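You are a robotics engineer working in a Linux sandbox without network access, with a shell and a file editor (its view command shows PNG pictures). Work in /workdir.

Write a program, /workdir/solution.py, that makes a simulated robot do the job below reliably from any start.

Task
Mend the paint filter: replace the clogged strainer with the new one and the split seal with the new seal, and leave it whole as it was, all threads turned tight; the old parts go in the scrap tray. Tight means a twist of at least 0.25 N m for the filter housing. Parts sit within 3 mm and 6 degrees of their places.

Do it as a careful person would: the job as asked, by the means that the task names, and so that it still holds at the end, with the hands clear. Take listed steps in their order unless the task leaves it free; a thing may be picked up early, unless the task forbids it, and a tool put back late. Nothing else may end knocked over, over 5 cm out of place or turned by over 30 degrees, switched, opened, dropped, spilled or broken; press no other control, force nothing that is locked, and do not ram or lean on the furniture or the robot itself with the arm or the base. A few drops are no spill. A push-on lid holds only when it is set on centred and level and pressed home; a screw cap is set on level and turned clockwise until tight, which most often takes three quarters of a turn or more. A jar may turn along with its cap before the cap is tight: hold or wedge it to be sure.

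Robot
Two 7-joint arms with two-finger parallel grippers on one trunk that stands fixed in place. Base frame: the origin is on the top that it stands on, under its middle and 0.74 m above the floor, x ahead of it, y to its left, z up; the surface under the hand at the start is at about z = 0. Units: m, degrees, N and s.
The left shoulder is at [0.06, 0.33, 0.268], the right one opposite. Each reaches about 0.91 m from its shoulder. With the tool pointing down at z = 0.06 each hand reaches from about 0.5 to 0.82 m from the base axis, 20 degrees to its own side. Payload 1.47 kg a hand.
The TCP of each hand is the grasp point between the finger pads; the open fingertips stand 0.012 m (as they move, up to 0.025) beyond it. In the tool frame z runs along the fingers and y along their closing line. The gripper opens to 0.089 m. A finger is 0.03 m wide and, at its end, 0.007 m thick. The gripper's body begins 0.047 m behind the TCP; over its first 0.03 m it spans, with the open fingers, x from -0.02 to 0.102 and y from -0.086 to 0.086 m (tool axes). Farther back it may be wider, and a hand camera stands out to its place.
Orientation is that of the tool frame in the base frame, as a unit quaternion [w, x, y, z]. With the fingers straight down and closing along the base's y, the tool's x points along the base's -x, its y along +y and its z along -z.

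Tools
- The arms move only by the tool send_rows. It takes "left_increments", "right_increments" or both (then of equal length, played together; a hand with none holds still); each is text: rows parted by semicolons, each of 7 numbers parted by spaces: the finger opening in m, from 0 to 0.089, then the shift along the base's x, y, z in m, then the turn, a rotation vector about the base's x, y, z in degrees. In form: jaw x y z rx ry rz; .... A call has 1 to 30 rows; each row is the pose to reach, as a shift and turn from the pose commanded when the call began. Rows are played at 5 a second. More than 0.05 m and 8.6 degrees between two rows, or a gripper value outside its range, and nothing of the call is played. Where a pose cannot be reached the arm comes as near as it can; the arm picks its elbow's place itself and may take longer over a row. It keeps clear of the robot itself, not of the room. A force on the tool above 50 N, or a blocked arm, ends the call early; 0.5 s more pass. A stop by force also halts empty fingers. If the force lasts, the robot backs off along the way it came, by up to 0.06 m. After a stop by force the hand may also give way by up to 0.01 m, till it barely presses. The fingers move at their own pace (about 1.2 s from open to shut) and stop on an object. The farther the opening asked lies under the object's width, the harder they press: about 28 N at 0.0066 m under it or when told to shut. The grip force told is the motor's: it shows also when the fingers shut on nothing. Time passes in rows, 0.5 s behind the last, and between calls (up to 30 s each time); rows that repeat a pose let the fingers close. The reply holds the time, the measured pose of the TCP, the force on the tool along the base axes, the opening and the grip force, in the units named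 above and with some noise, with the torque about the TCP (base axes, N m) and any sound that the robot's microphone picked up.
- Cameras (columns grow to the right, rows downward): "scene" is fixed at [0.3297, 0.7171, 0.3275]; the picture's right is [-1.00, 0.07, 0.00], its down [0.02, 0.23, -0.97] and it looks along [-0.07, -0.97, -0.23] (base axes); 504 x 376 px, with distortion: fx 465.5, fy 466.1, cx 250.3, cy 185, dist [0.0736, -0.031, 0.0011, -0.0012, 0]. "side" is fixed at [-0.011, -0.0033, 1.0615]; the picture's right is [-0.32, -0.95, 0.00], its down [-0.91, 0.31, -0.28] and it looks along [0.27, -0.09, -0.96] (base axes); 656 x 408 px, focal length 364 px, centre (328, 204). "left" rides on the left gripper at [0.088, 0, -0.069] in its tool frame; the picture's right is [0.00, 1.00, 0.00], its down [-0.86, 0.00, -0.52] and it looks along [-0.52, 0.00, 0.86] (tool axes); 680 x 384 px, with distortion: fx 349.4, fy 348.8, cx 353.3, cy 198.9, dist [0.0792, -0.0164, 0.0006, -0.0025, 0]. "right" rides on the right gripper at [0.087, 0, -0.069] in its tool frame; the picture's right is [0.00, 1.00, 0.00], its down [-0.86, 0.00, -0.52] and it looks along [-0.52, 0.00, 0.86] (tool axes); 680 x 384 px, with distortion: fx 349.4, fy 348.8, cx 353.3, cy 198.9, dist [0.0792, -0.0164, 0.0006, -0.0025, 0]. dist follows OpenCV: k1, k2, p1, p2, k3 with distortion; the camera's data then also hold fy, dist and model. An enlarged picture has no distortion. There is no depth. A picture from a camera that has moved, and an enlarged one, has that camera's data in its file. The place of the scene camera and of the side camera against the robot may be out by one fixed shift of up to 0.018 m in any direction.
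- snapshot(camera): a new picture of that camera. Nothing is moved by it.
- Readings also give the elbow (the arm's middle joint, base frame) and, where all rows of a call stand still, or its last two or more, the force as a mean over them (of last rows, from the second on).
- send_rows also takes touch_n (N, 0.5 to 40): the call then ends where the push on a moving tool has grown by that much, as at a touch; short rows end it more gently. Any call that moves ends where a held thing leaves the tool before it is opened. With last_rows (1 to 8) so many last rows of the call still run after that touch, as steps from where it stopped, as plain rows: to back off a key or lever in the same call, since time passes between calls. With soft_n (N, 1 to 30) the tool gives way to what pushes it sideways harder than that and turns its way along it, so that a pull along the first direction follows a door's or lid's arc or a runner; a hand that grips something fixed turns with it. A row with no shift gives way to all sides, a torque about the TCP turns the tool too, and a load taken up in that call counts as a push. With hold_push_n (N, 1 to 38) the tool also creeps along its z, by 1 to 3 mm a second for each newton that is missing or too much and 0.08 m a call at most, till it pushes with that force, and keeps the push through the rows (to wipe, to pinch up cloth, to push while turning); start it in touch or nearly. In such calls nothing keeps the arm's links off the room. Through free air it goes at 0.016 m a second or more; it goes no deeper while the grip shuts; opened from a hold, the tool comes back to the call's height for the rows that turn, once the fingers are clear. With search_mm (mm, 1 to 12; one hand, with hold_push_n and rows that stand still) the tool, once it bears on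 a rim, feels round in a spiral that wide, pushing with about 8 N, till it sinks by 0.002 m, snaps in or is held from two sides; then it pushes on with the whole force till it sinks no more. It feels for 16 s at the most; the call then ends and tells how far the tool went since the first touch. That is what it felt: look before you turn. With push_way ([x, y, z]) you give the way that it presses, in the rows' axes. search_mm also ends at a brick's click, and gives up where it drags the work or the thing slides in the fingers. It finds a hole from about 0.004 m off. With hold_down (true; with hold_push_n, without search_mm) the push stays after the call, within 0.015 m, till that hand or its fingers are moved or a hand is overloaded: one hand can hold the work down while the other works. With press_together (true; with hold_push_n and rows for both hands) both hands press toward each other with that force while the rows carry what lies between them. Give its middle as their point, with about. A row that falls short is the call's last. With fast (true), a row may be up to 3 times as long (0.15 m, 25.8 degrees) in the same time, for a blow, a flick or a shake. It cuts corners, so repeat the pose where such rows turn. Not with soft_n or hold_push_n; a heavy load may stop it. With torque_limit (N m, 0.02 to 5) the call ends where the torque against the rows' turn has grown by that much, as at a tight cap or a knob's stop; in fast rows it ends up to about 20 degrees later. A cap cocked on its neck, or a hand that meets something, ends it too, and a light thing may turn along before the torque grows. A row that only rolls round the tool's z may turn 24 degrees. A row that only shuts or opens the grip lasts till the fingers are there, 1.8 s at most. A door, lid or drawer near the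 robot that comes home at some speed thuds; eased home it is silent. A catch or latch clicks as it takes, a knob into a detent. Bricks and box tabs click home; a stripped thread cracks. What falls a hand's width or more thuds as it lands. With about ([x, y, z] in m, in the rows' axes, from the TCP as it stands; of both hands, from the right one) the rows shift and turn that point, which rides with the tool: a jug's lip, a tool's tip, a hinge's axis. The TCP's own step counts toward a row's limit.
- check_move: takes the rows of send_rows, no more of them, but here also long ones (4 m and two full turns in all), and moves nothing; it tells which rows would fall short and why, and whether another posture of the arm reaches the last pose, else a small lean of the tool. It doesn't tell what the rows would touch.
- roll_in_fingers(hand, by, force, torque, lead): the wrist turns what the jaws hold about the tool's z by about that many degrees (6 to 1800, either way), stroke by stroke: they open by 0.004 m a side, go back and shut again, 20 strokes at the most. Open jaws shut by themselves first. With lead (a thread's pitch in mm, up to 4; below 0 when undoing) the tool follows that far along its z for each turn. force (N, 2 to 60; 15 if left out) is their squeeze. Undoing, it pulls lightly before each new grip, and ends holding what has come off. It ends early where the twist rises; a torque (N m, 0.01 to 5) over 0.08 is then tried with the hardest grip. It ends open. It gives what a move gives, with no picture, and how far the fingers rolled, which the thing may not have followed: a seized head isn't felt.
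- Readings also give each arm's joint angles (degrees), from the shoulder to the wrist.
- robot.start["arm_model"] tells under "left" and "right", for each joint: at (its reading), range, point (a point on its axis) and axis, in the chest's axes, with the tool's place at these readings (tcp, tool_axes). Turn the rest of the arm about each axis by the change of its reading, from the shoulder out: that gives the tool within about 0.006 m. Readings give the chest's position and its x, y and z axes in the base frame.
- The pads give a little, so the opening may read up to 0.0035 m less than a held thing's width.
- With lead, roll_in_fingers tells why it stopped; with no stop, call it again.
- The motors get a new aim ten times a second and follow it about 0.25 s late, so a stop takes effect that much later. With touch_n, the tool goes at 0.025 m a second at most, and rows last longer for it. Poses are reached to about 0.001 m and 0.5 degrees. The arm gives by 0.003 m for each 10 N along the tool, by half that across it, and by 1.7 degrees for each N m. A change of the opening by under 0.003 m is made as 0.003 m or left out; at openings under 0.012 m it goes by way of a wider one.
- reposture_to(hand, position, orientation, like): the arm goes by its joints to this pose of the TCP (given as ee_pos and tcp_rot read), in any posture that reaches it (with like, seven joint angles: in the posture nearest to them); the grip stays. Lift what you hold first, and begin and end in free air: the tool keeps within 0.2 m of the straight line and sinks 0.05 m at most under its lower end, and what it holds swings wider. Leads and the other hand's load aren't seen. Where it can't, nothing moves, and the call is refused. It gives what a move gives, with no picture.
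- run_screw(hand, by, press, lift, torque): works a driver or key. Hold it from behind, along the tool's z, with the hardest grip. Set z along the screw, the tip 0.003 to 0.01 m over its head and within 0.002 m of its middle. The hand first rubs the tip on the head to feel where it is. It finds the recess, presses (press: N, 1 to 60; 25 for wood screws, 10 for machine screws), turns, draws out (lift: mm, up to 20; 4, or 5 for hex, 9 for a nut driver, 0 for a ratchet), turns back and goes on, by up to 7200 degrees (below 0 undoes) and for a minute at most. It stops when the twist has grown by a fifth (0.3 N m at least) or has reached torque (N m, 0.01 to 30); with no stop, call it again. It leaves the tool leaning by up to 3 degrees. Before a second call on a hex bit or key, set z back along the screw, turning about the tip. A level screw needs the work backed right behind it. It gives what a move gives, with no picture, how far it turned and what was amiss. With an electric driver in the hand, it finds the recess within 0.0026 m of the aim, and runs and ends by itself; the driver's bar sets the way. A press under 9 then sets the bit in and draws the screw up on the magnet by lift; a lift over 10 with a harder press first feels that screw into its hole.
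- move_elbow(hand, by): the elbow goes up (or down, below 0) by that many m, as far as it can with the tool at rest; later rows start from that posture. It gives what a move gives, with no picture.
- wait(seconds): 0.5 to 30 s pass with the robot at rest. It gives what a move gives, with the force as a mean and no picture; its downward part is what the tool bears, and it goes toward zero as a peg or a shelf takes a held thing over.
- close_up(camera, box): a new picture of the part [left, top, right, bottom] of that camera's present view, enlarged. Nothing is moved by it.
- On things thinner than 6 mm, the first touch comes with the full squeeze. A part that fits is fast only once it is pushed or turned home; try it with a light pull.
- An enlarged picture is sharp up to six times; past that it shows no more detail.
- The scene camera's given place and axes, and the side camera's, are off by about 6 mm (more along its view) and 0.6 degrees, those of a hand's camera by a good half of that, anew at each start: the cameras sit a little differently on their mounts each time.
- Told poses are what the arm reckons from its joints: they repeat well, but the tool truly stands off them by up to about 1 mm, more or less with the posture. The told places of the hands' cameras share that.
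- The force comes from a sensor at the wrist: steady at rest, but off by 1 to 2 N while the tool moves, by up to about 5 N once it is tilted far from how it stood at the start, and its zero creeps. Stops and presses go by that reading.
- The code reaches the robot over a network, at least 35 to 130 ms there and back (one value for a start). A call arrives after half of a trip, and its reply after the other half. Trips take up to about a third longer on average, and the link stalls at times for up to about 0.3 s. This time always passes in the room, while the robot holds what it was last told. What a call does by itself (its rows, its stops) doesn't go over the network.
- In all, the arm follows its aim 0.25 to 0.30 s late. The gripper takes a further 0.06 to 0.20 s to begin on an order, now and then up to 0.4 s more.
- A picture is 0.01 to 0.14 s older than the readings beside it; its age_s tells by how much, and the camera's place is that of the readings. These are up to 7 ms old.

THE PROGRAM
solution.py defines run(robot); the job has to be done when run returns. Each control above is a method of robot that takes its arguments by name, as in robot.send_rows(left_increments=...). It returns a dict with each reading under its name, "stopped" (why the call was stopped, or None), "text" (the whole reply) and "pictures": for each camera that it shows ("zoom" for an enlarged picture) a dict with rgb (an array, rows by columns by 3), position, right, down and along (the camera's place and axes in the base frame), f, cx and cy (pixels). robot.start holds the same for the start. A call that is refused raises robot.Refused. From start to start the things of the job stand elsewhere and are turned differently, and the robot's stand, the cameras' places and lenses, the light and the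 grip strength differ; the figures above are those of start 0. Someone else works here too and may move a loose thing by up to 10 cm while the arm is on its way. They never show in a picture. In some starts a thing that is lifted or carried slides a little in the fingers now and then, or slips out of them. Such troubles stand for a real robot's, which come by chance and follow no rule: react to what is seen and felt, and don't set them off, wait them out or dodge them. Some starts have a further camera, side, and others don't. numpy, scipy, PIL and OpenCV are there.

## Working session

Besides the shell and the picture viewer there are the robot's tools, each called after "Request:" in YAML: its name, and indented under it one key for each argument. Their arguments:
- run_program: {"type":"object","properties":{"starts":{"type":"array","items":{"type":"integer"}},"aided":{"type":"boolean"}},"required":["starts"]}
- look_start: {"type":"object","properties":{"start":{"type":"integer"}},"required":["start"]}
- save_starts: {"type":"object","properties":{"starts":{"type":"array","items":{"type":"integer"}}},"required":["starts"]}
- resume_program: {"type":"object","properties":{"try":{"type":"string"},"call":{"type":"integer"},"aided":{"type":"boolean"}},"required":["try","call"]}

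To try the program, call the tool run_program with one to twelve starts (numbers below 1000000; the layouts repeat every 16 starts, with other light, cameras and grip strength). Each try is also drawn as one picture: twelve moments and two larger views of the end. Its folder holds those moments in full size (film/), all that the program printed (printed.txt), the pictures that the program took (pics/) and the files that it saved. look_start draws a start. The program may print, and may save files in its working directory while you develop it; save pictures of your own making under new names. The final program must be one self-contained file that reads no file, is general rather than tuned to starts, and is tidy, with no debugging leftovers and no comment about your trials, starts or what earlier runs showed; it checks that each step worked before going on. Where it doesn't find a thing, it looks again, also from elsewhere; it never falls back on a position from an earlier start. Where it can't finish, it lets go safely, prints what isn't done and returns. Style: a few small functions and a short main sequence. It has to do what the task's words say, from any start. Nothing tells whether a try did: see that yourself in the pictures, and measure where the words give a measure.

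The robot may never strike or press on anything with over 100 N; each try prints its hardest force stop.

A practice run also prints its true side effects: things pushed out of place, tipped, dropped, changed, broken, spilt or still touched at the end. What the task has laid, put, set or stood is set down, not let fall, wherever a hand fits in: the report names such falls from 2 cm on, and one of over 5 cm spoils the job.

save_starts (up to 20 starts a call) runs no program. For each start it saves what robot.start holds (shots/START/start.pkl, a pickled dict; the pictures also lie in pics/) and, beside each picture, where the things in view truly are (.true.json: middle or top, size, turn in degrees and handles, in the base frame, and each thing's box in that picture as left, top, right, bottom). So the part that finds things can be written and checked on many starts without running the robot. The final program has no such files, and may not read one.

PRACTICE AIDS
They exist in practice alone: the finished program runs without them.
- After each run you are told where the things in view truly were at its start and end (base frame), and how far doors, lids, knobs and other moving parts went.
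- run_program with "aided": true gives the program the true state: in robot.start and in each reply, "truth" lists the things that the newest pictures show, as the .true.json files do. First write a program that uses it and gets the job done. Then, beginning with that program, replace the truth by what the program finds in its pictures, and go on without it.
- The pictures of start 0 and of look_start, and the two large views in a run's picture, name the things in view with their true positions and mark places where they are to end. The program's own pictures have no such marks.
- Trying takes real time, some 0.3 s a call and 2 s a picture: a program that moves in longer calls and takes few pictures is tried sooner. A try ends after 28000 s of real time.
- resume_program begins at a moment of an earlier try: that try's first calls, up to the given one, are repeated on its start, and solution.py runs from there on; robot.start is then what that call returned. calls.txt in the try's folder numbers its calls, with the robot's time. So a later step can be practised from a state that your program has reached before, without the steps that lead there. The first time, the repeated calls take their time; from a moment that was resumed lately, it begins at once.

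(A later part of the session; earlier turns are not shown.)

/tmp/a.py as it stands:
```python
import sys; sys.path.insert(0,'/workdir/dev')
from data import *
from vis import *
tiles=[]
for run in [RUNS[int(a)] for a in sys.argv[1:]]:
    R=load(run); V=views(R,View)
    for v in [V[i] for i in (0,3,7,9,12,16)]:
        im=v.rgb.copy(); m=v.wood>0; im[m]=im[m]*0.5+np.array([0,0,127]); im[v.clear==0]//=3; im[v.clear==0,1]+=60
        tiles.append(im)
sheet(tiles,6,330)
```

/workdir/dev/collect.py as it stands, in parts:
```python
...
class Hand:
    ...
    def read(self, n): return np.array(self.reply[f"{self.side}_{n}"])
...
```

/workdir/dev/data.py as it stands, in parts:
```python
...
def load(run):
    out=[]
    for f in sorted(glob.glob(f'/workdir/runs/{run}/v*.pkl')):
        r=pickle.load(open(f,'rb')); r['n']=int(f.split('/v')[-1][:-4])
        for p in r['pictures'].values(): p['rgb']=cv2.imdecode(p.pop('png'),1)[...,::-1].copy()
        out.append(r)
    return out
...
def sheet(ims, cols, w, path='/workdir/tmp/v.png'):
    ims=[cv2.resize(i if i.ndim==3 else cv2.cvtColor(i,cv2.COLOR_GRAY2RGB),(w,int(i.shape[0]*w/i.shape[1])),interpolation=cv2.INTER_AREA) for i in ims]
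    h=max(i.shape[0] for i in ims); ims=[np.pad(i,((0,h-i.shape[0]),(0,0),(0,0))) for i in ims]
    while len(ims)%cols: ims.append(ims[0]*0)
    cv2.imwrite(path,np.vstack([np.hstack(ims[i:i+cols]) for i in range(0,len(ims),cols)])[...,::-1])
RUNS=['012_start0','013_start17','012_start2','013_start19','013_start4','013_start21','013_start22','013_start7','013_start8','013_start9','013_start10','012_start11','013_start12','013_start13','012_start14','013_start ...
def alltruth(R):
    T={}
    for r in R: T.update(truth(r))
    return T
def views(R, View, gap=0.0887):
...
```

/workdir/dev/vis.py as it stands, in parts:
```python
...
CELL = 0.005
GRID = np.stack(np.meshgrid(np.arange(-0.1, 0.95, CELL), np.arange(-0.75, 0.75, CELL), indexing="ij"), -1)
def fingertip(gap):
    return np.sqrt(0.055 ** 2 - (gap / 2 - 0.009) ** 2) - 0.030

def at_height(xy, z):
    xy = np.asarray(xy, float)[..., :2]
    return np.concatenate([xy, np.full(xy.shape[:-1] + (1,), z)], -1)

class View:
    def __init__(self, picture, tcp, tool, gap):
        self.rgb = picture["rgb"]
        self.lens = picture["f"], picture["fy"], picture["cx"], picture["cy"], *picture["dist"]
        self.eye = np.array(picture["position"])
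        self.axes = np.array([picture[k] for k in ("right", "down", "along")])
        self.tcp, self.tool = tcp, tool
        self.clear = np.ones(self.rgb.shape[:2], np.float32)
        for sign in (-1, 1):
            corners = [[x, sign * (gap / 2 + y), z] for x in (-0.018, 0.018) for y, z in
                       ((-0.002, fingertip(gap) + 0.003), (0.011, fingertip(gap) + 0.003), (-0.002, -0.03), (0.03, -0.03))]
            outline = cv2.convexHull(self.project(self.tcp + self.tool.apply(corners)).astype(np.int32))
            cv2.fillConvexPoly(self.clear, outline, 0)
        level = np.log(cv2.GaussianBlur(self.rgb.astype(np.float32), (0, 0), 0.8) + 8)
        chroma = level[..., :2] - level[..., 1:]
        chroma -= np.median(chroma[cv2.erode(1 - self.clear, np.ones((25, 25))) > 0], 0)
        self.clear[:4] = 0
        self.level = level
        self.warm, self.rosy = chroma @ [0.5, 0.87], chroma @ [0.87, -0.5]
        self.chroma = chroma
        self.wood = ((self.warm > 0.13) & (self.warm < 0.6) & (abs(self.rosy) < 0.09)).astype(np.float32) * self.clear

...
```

View /workdir/tmp/v.png

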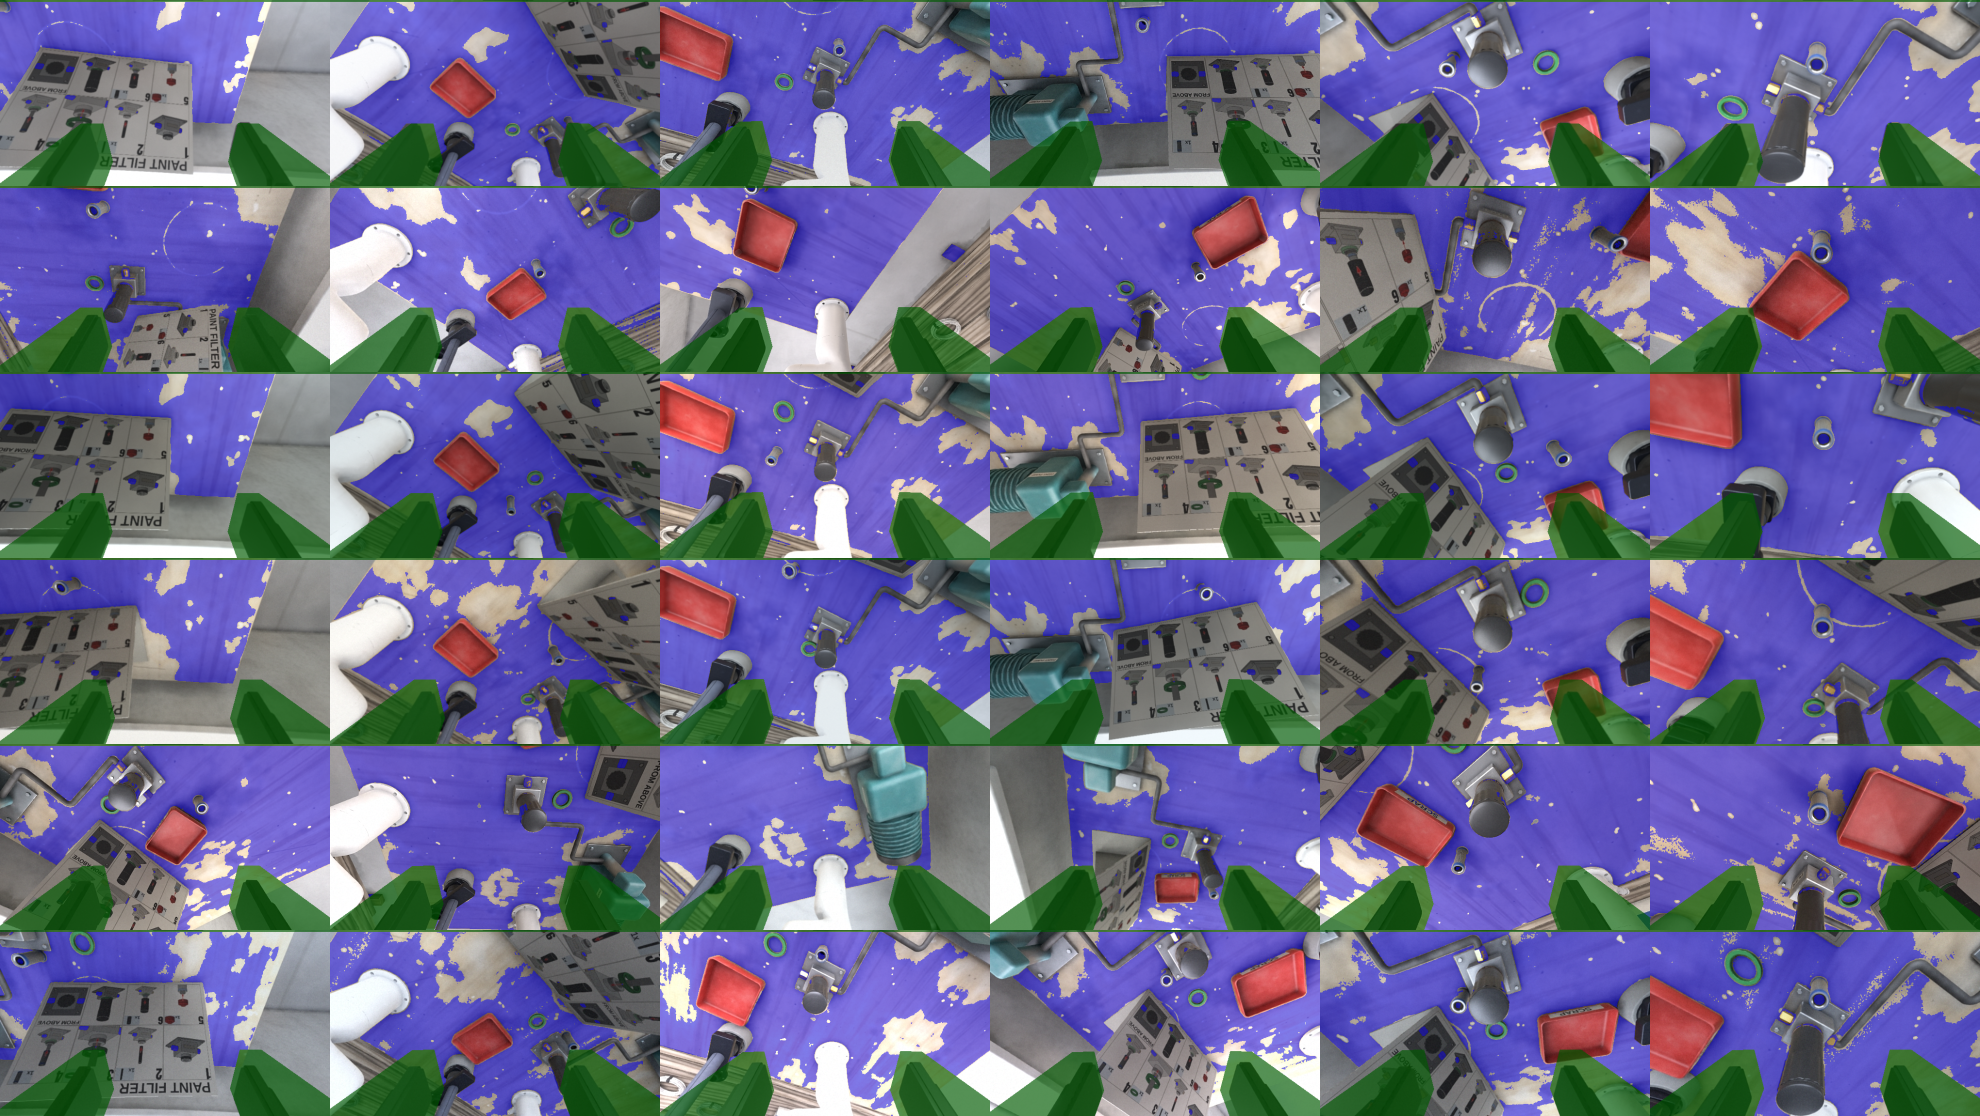

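```bash
cd /workdir/dev; python3 - <<'E'
s=open('vis.py').read()
s=s.replace('''for x in (-0.018, 0.018) for y, z in
                       ((-0.002, fingertip(gap) + 0.003), (0.011, fingertip(gap) + 0.003), (-0.002, -0.03), (0.03, -0.03))]''','''for x in (-0.016, 0.016) for y, z in
                       ((-0.003, fingertip(gap) + 0.002), (0.008, fingertip(gap) + 0.002), (-0.003, -0.03), (0.018, -0.03))]''')
i=s.index('        self.wood =')
s=s[:i]+'''        self.light = level.mean(-1)
        self.wood = self.bare_bench()

    def bare_bench(self):
        sure = ndimage.binary_opening((self.warm > 0.15) & (self.warm < 0.6) & (abs(self.rosy) < 0.09) & (self.clear > 0), iterations=7)
        if not sure.any():
            return sure.astype(np.float32)
        nearest = ndimage.distance_transform_edt(~sure, return_distances=False, return_indices=True)
        change = self.light - self.light[tuple(nearest)]
        likely = (self.warm > 0.05) & (self.warm < 0.6) & (abs(self.rosy) < 0.13) & (change < 0.3) & ((change > -0.15) | (self.warm > 0.15))
        bare = ndimage.binary_propagation(sure, mask=ndimage.binary_opening(likely, iterations=2))
        return bare.astype(np.float32) * self.clear
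'''
open('vis.py','w').write(s)
E
python3 /tmp/a.py 0 1 3 6 8 12
```

```text
Traceback (most recent call last):
  File "/tmp/a.py", line 6, in <module>
    R=load(run); V=views(R,View)
                   ~~~~~^^^^^^^^
  File "/workdir/dev/data.py", line 31, in views
    v=View(p,tcp,tool,r.get('gap',gap)); v.side=side; v.n=r['n']; v.truth=truth(r); out.append(v)
  File "/workdir/dev/vis.py", line 27, in __init__
    outline = cv2.convexHull(self.project(self.tcp + self.tool.apply(corners)).astype(np.int32))
                             ^^^^^^^^^^^^
AttributeError: 'View' object has no attribute 'project'
```

View /workdir/tmp/v.png

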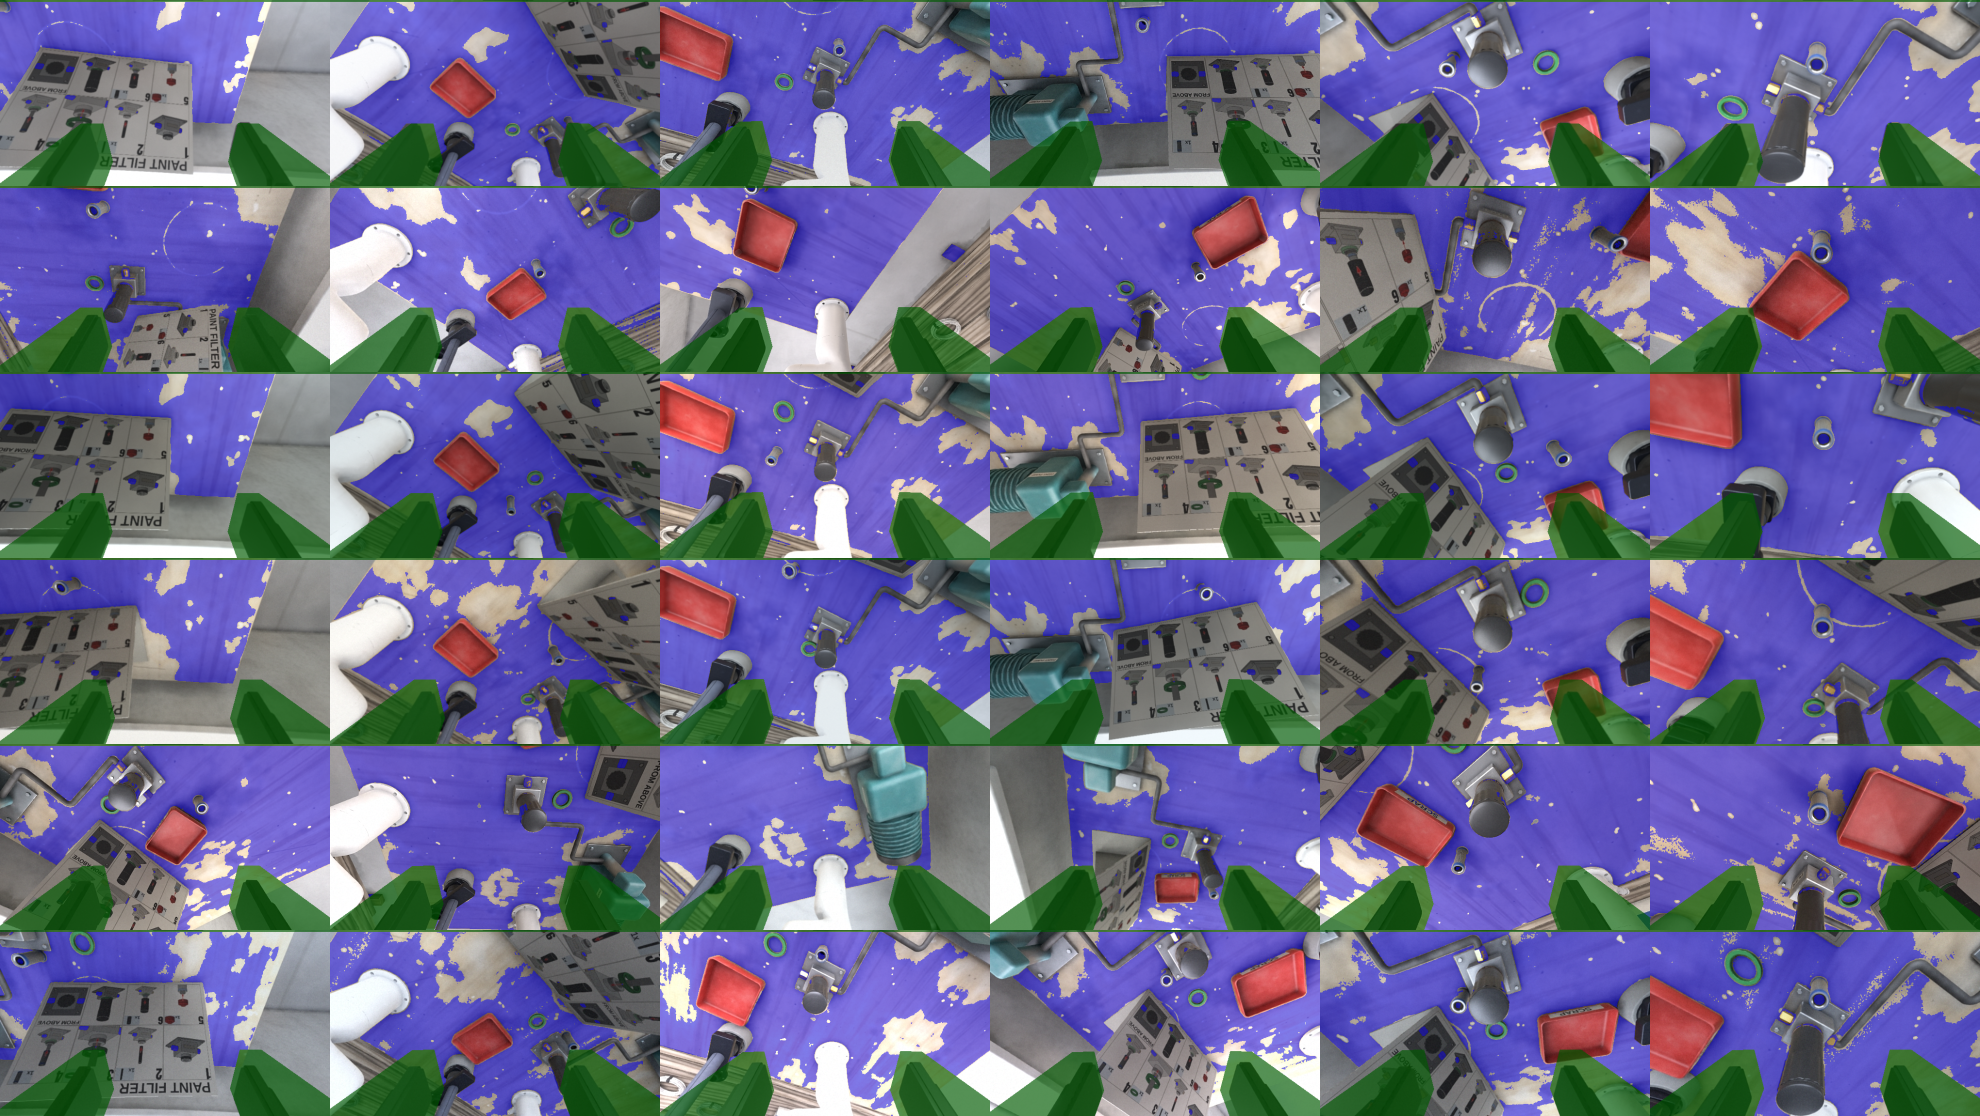

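```bash
cd /workdir/dev; cat >> vis.py <<'E'

    def project(self, points):
        fx, fy, cx, cy, k1, k2, p1, p2, k3 = self.lens
        x, y, z = np.moveaxis((points - self.eye) @ self.axes.T, -1, 0)
        z = np.maximum(z, 0.01)
        x, y = np.clip(x / z, -1.6, 1.6), np.clip(y / z, -1.2, 1.2)
        r = x * x + y * y
        gain = 1 + r * (k1 + r * (k2 + r * k3))
        return np.stack([fx * (x * gain + 2 * p1 * x * y + p2 * (r + 2 * x * x)) + cx,
                         fy * (y * gain + 2 * p2 * x * y + p1 * (r + 2 * y * y)) + cy], -1)

def sample(image, pixels):
    return ndimage.map_coordinates(image, [pixels[..., 1], pixels[..., 0]], order=1)

def carve(heights, view):
    open_cells = heights > 0
    for z in np.r_[0:0.1:0.01, 0.1:0.42:0.02]:
        open_cells &= heights > z
        seen = sample(view.wood, view.project(at_height(GRID[open_cells], z))) > 0.99
        heights[open_cells] = np.where(seen, z, heights[open_cells])
E
cat > /tmp/b.py <<'E'
import sys,time; sys.path.insert(0,'/workdir/dev')
from data import *
from vis import *
tiles=[]
for run in RUNS:
    R=load(run); t=time.time(); V=views(R,View)[:10]; T=alltruth(R)
    H=np.full(GRID.shape[:2],0.45)
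    for v in V: carve(H,v)
    im=cv2.applyColorMap((np.sqrt(H/0.45)*255).astype(np.uint8),cv2.COLORMAP_JET)[...,::-1]
    im=cv2.resize(im,None,fx=2,fy=2,interpolation=cv2.INTER_NEAREST)
    for k,th in T.items():
        c=((np.array(th['centre'][:2])-GRID[0,0])/CELL*2+1).astype(int); cv2.circle(im,(int(c[1]),int(c[0])),2,(255,255,255),-1)
    tiles.append(im[::-1,::-1][20:,60:-60].copy())
print(time.time()-t)
sheet(tiles,4,480)
E
python3 /tmp/a.py 1 6 8 12 && cp /workdir/tmp/v.png /workdir/tmp/w.png && python3 /tmp/b.py
```

```text
0.9260973930358887
```

View /workdir/tmp/w.png

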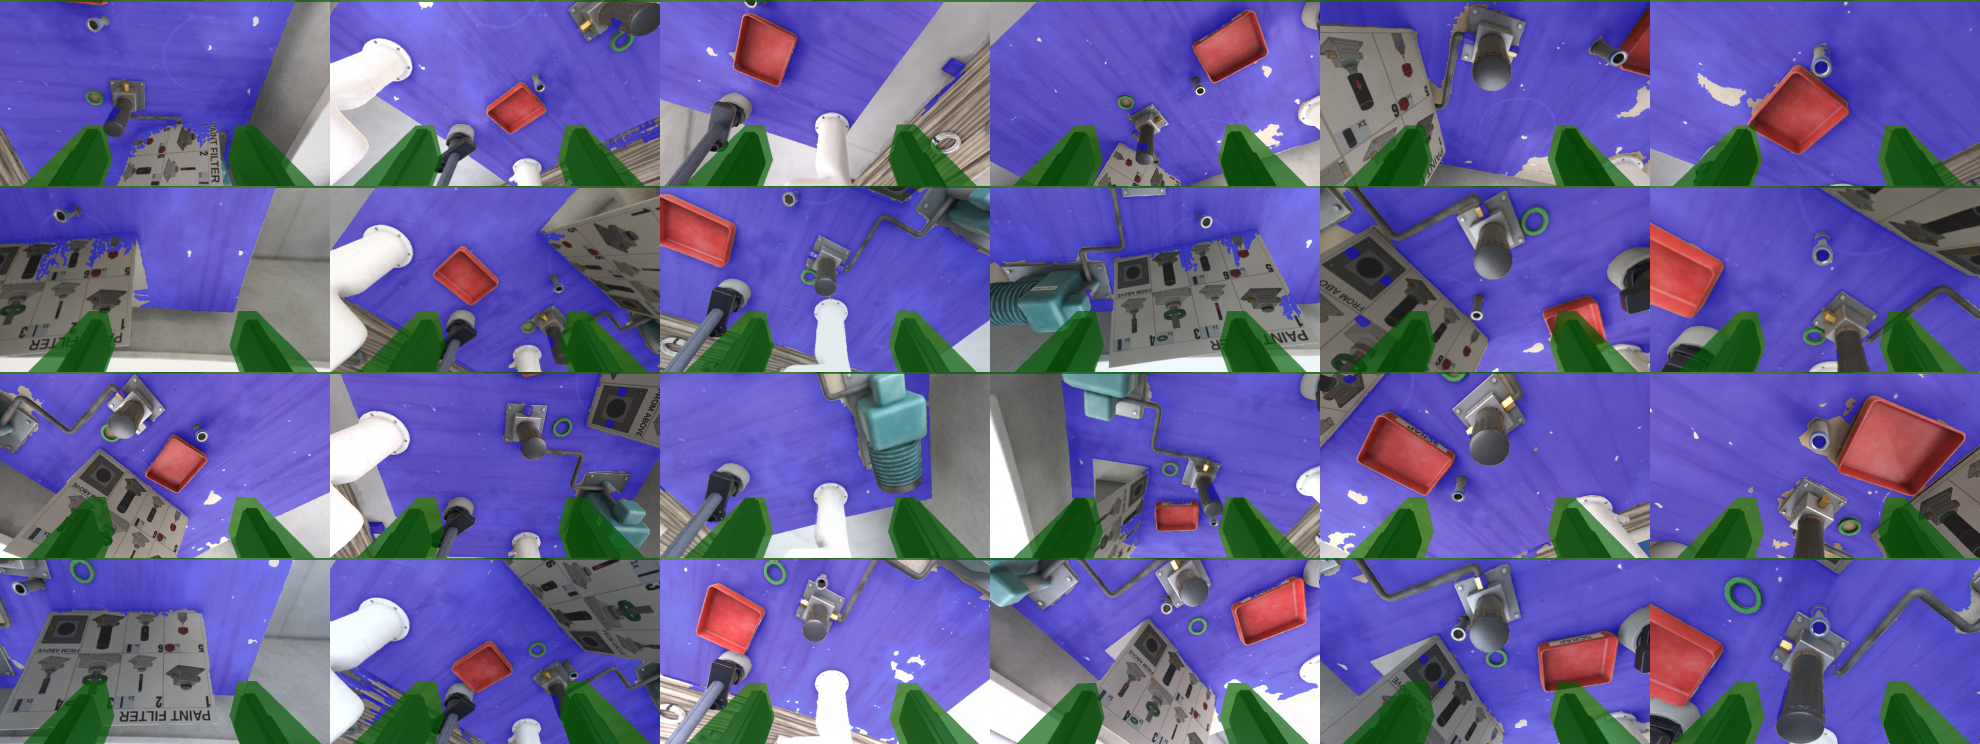

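View /workdir/tmp/v.png

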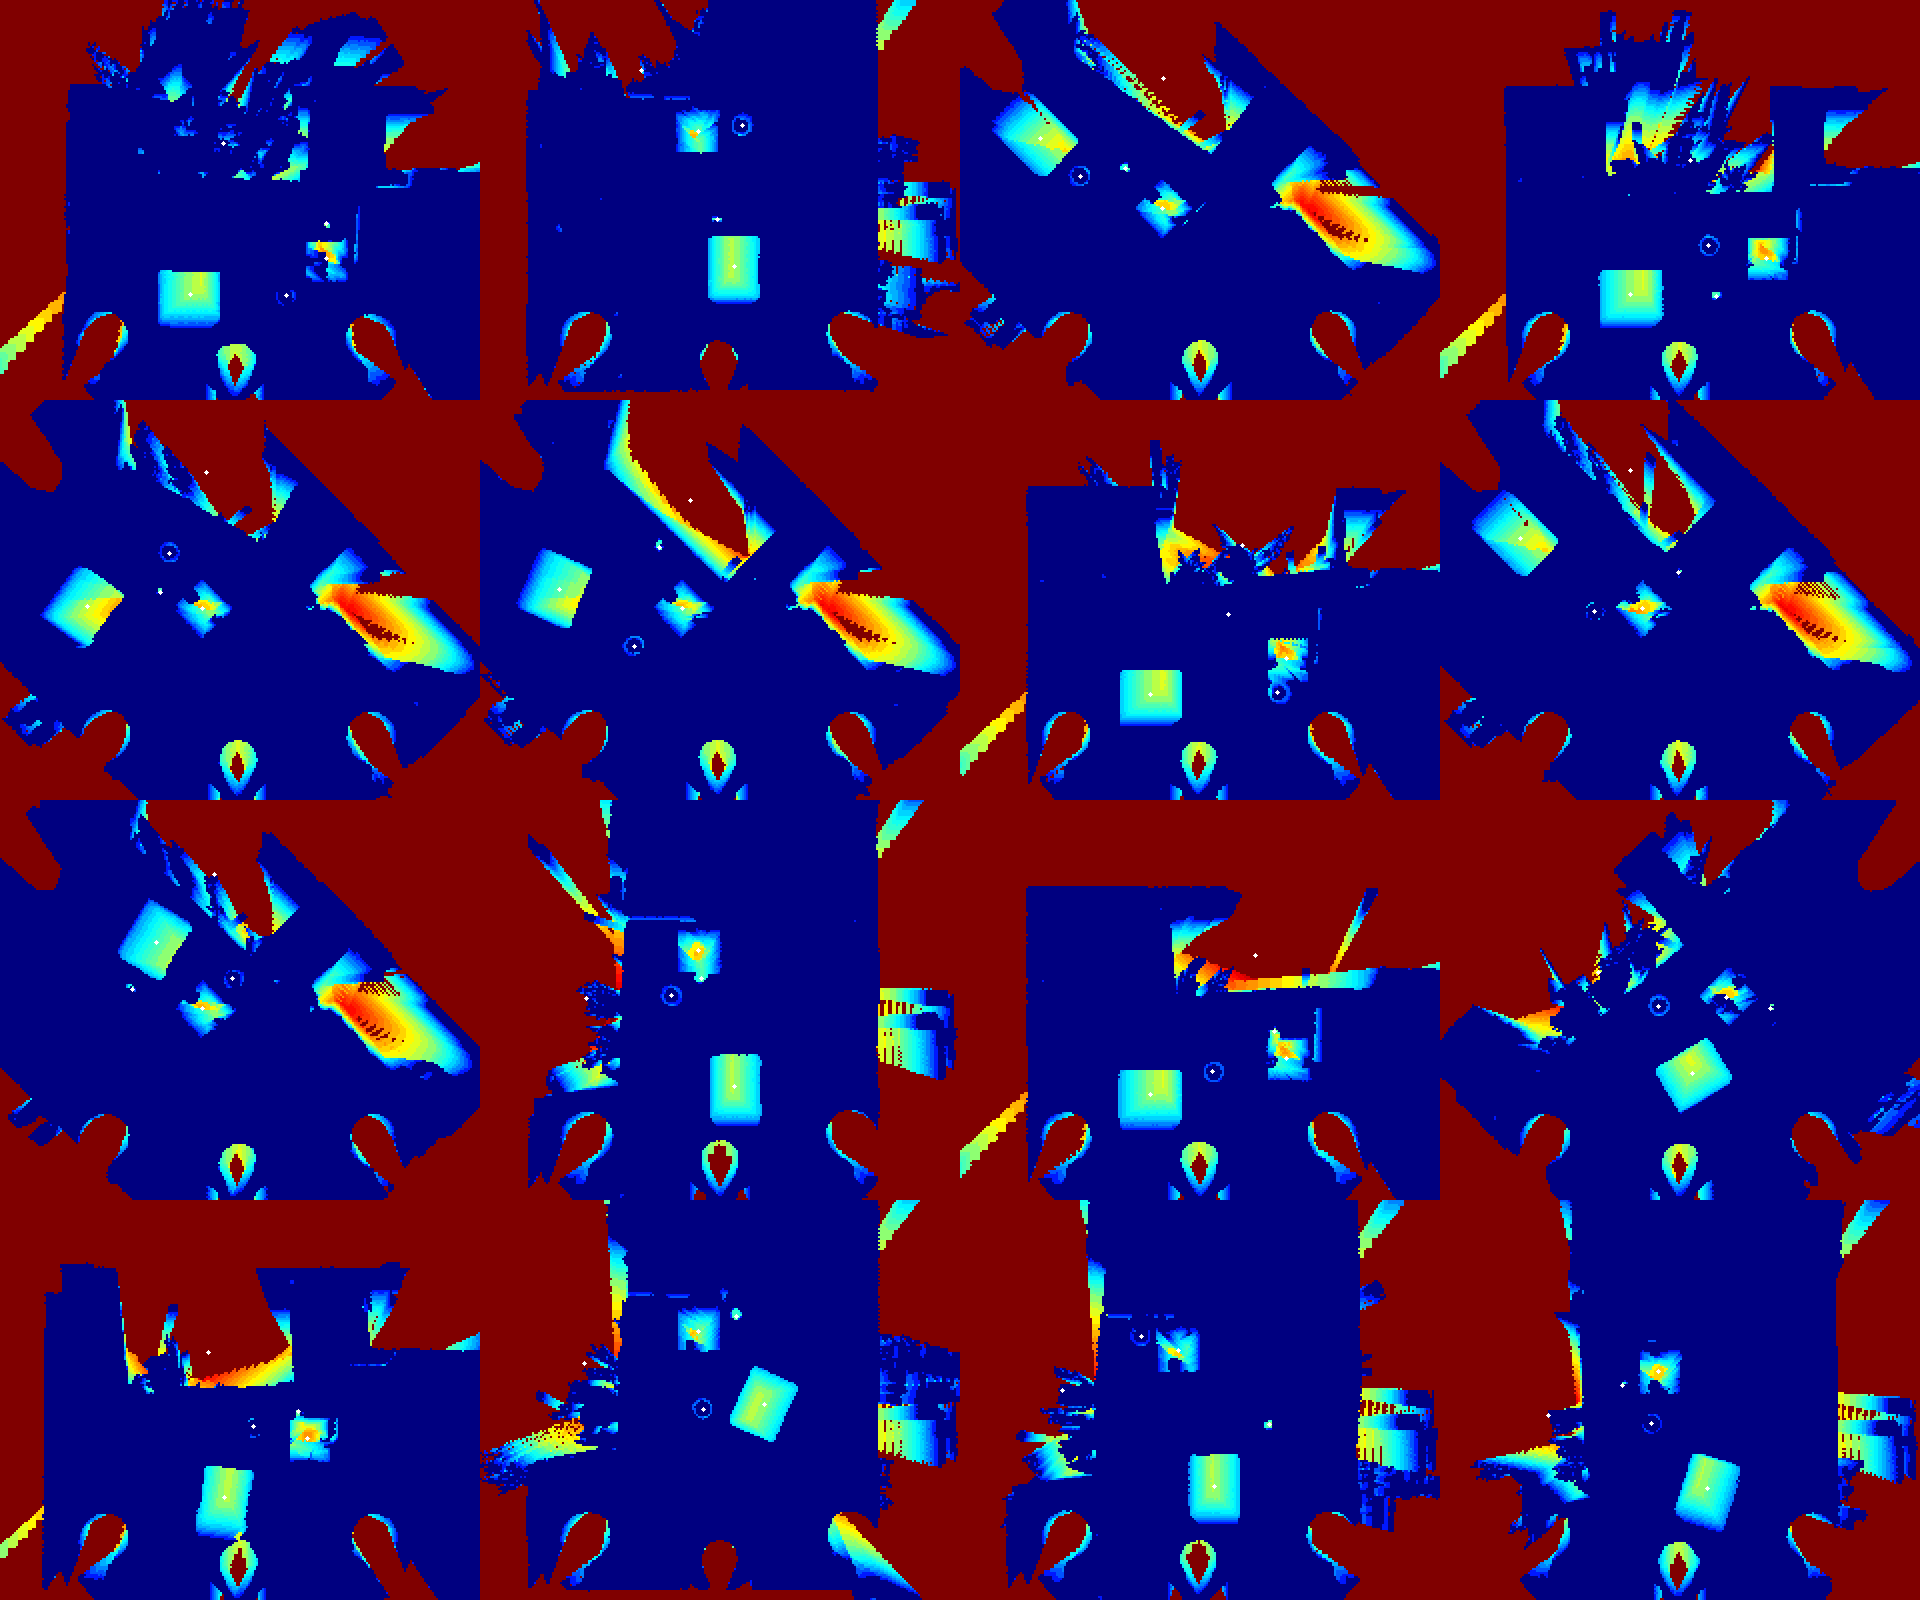

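```bash
cd /workdir/dev; python3 - <<'E'
s=open('vis.py').read()
i=s.index('    def bare_bench'); j=s.index('    def project')
s=s[:i]+'''    def bare_bench(self):
        tinted = (self.warm < 0.6) & (abs(self.rosy) < 0.12) & (self.clear > 0)
        smooth = ndimage.gaussian_gradient_magnitude(self.light, 1.0) < 0.03
        patches, _ = ndimage.label(ndimage.binary_opening(tinted & smooth & (self.warm > 0.14), iterations=3))
        sure = (np.bincount(patches.ravel()) > 1500)[patches] & (patches > 0)
        if not sure.any():
            return sure.astype(np.float32)
        pale = (self.warm > 0.04) & (self.light > np.median(self.light[sure]) - 0.1)
        bare = ndimage.binary_propagation(sure, mask=ndimage.binary_opening(tinted & smooth & (pale | (self.warm > 0.14)), iterations=3))
        specks, _ = ndimage.label(~bare)
        return (bare | (np.bincount(specks.ravel()) < 120)[specks]).astype(np.float32) * self.clear

'''+s[j:]
i=s.index('def carve')
s=s[:i]+'''LEVELS = np.r_[0:0.1:0.01, 0.1:0.42:0.02]
def carve(views):
    free = []
    for z in LEVELS:
        pixels = [view.project(at_height(GRID, z)) for view in views]
        bare = sum(sample(cv2.erode(view.wood, np.ones((5, 5))), at) > 0.5 for view, at in zip(views, pixels))
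        seen = sum(sample(view.clear, at) > 0.5 for view, at in zip(views, pixels))
        free.append(bare >= np.clip(seen / 3, 1, 2))
    free = np.array(free)
    free[:5] = np.logical_and.accumulate(free[4::-1])[::-1]
    return np.where(free.any(0), LEVELS[free.argmax(0)], 0.45)
'''
open('vis.py','w').write(s)
E
sed -i -e '/H=np.full/d' -e 's/for v in V: carve(H,v)/H=carve(V)/' /tmp/b.py
python3 /tmp/a.py 1 6 8 12 && cp /workdir/tmp/v.png /workdir/tmp/w.png && python3 /tmp/b.py
```

```text
1.3689429759979248
```

View /workdir/tmp/v.png

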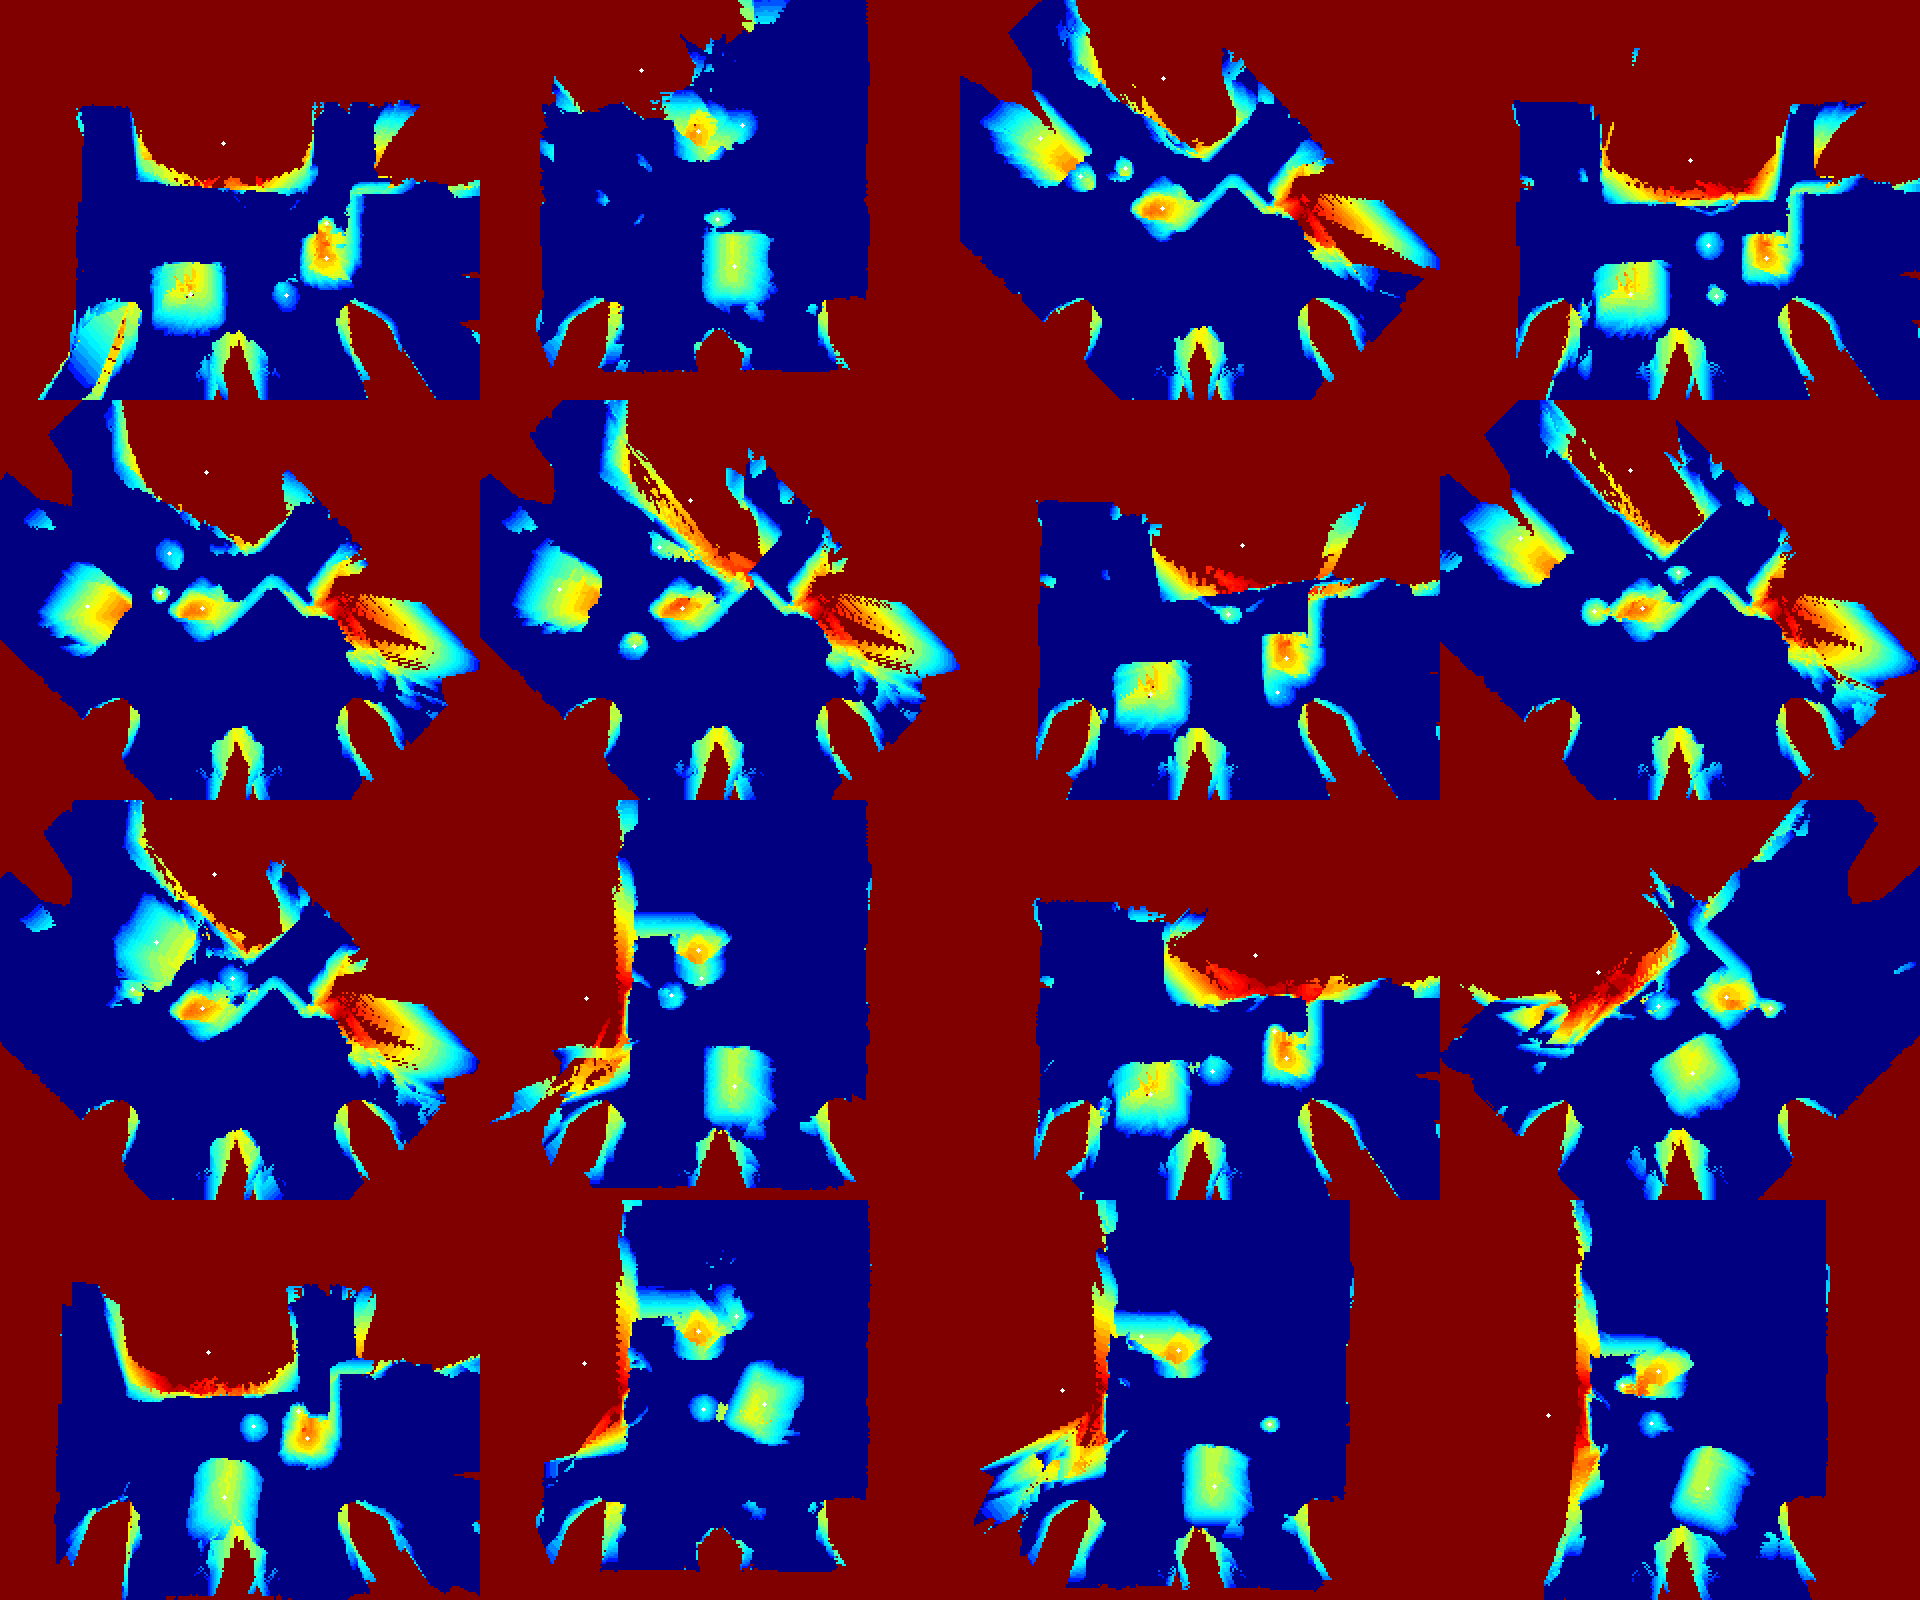

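```bash
cd /workdir/dev; cat > /tmp/c.py <<'E'
import sys,time; sys.path.insert(0,'/workdir/dev')
from data import *
from vis import *
tiles=[]
def crop(v,P,half):
    c=v.project(np.array(P)); h=half*350/((np.array(P)-v.eye)@v.axes[2])
    M=np.array([[h/80,0,c[0]-h],[0,h/80,c[1]-h]])
    return cv2.warpAffine(v.rgb,M,(160,160),flags=cv2.WARP_INVERSE_MAP|cv2.INTER_CUBIC)
for run in RUNS[:8]+RUNS[12:14]:
    R=load(run); V=views(R,View); T=alltruth(R)
    s=T['new strainer']['centre']
    vis=[v for v in V[:10] if sample(v.clear,v.project(np.array([s])))[0]>0]
    tiles+=[crop(v,s,0.045) for v in (vis*3)[:4]]+[crop(v,s,0.045) for v in V[16:18]]
    f=T['filter housing']['centre']; f=[f[0],f[1],0.15]
    tiles+=[crop(v,f,0.05) for v in V[10:14]]+[crop(v,T['new seal']['centre'],0.04) for v in V[14:16]]
sheet(tiles,12,160)
E
python3 /tmp/c.py
```

```text
(no output)
```

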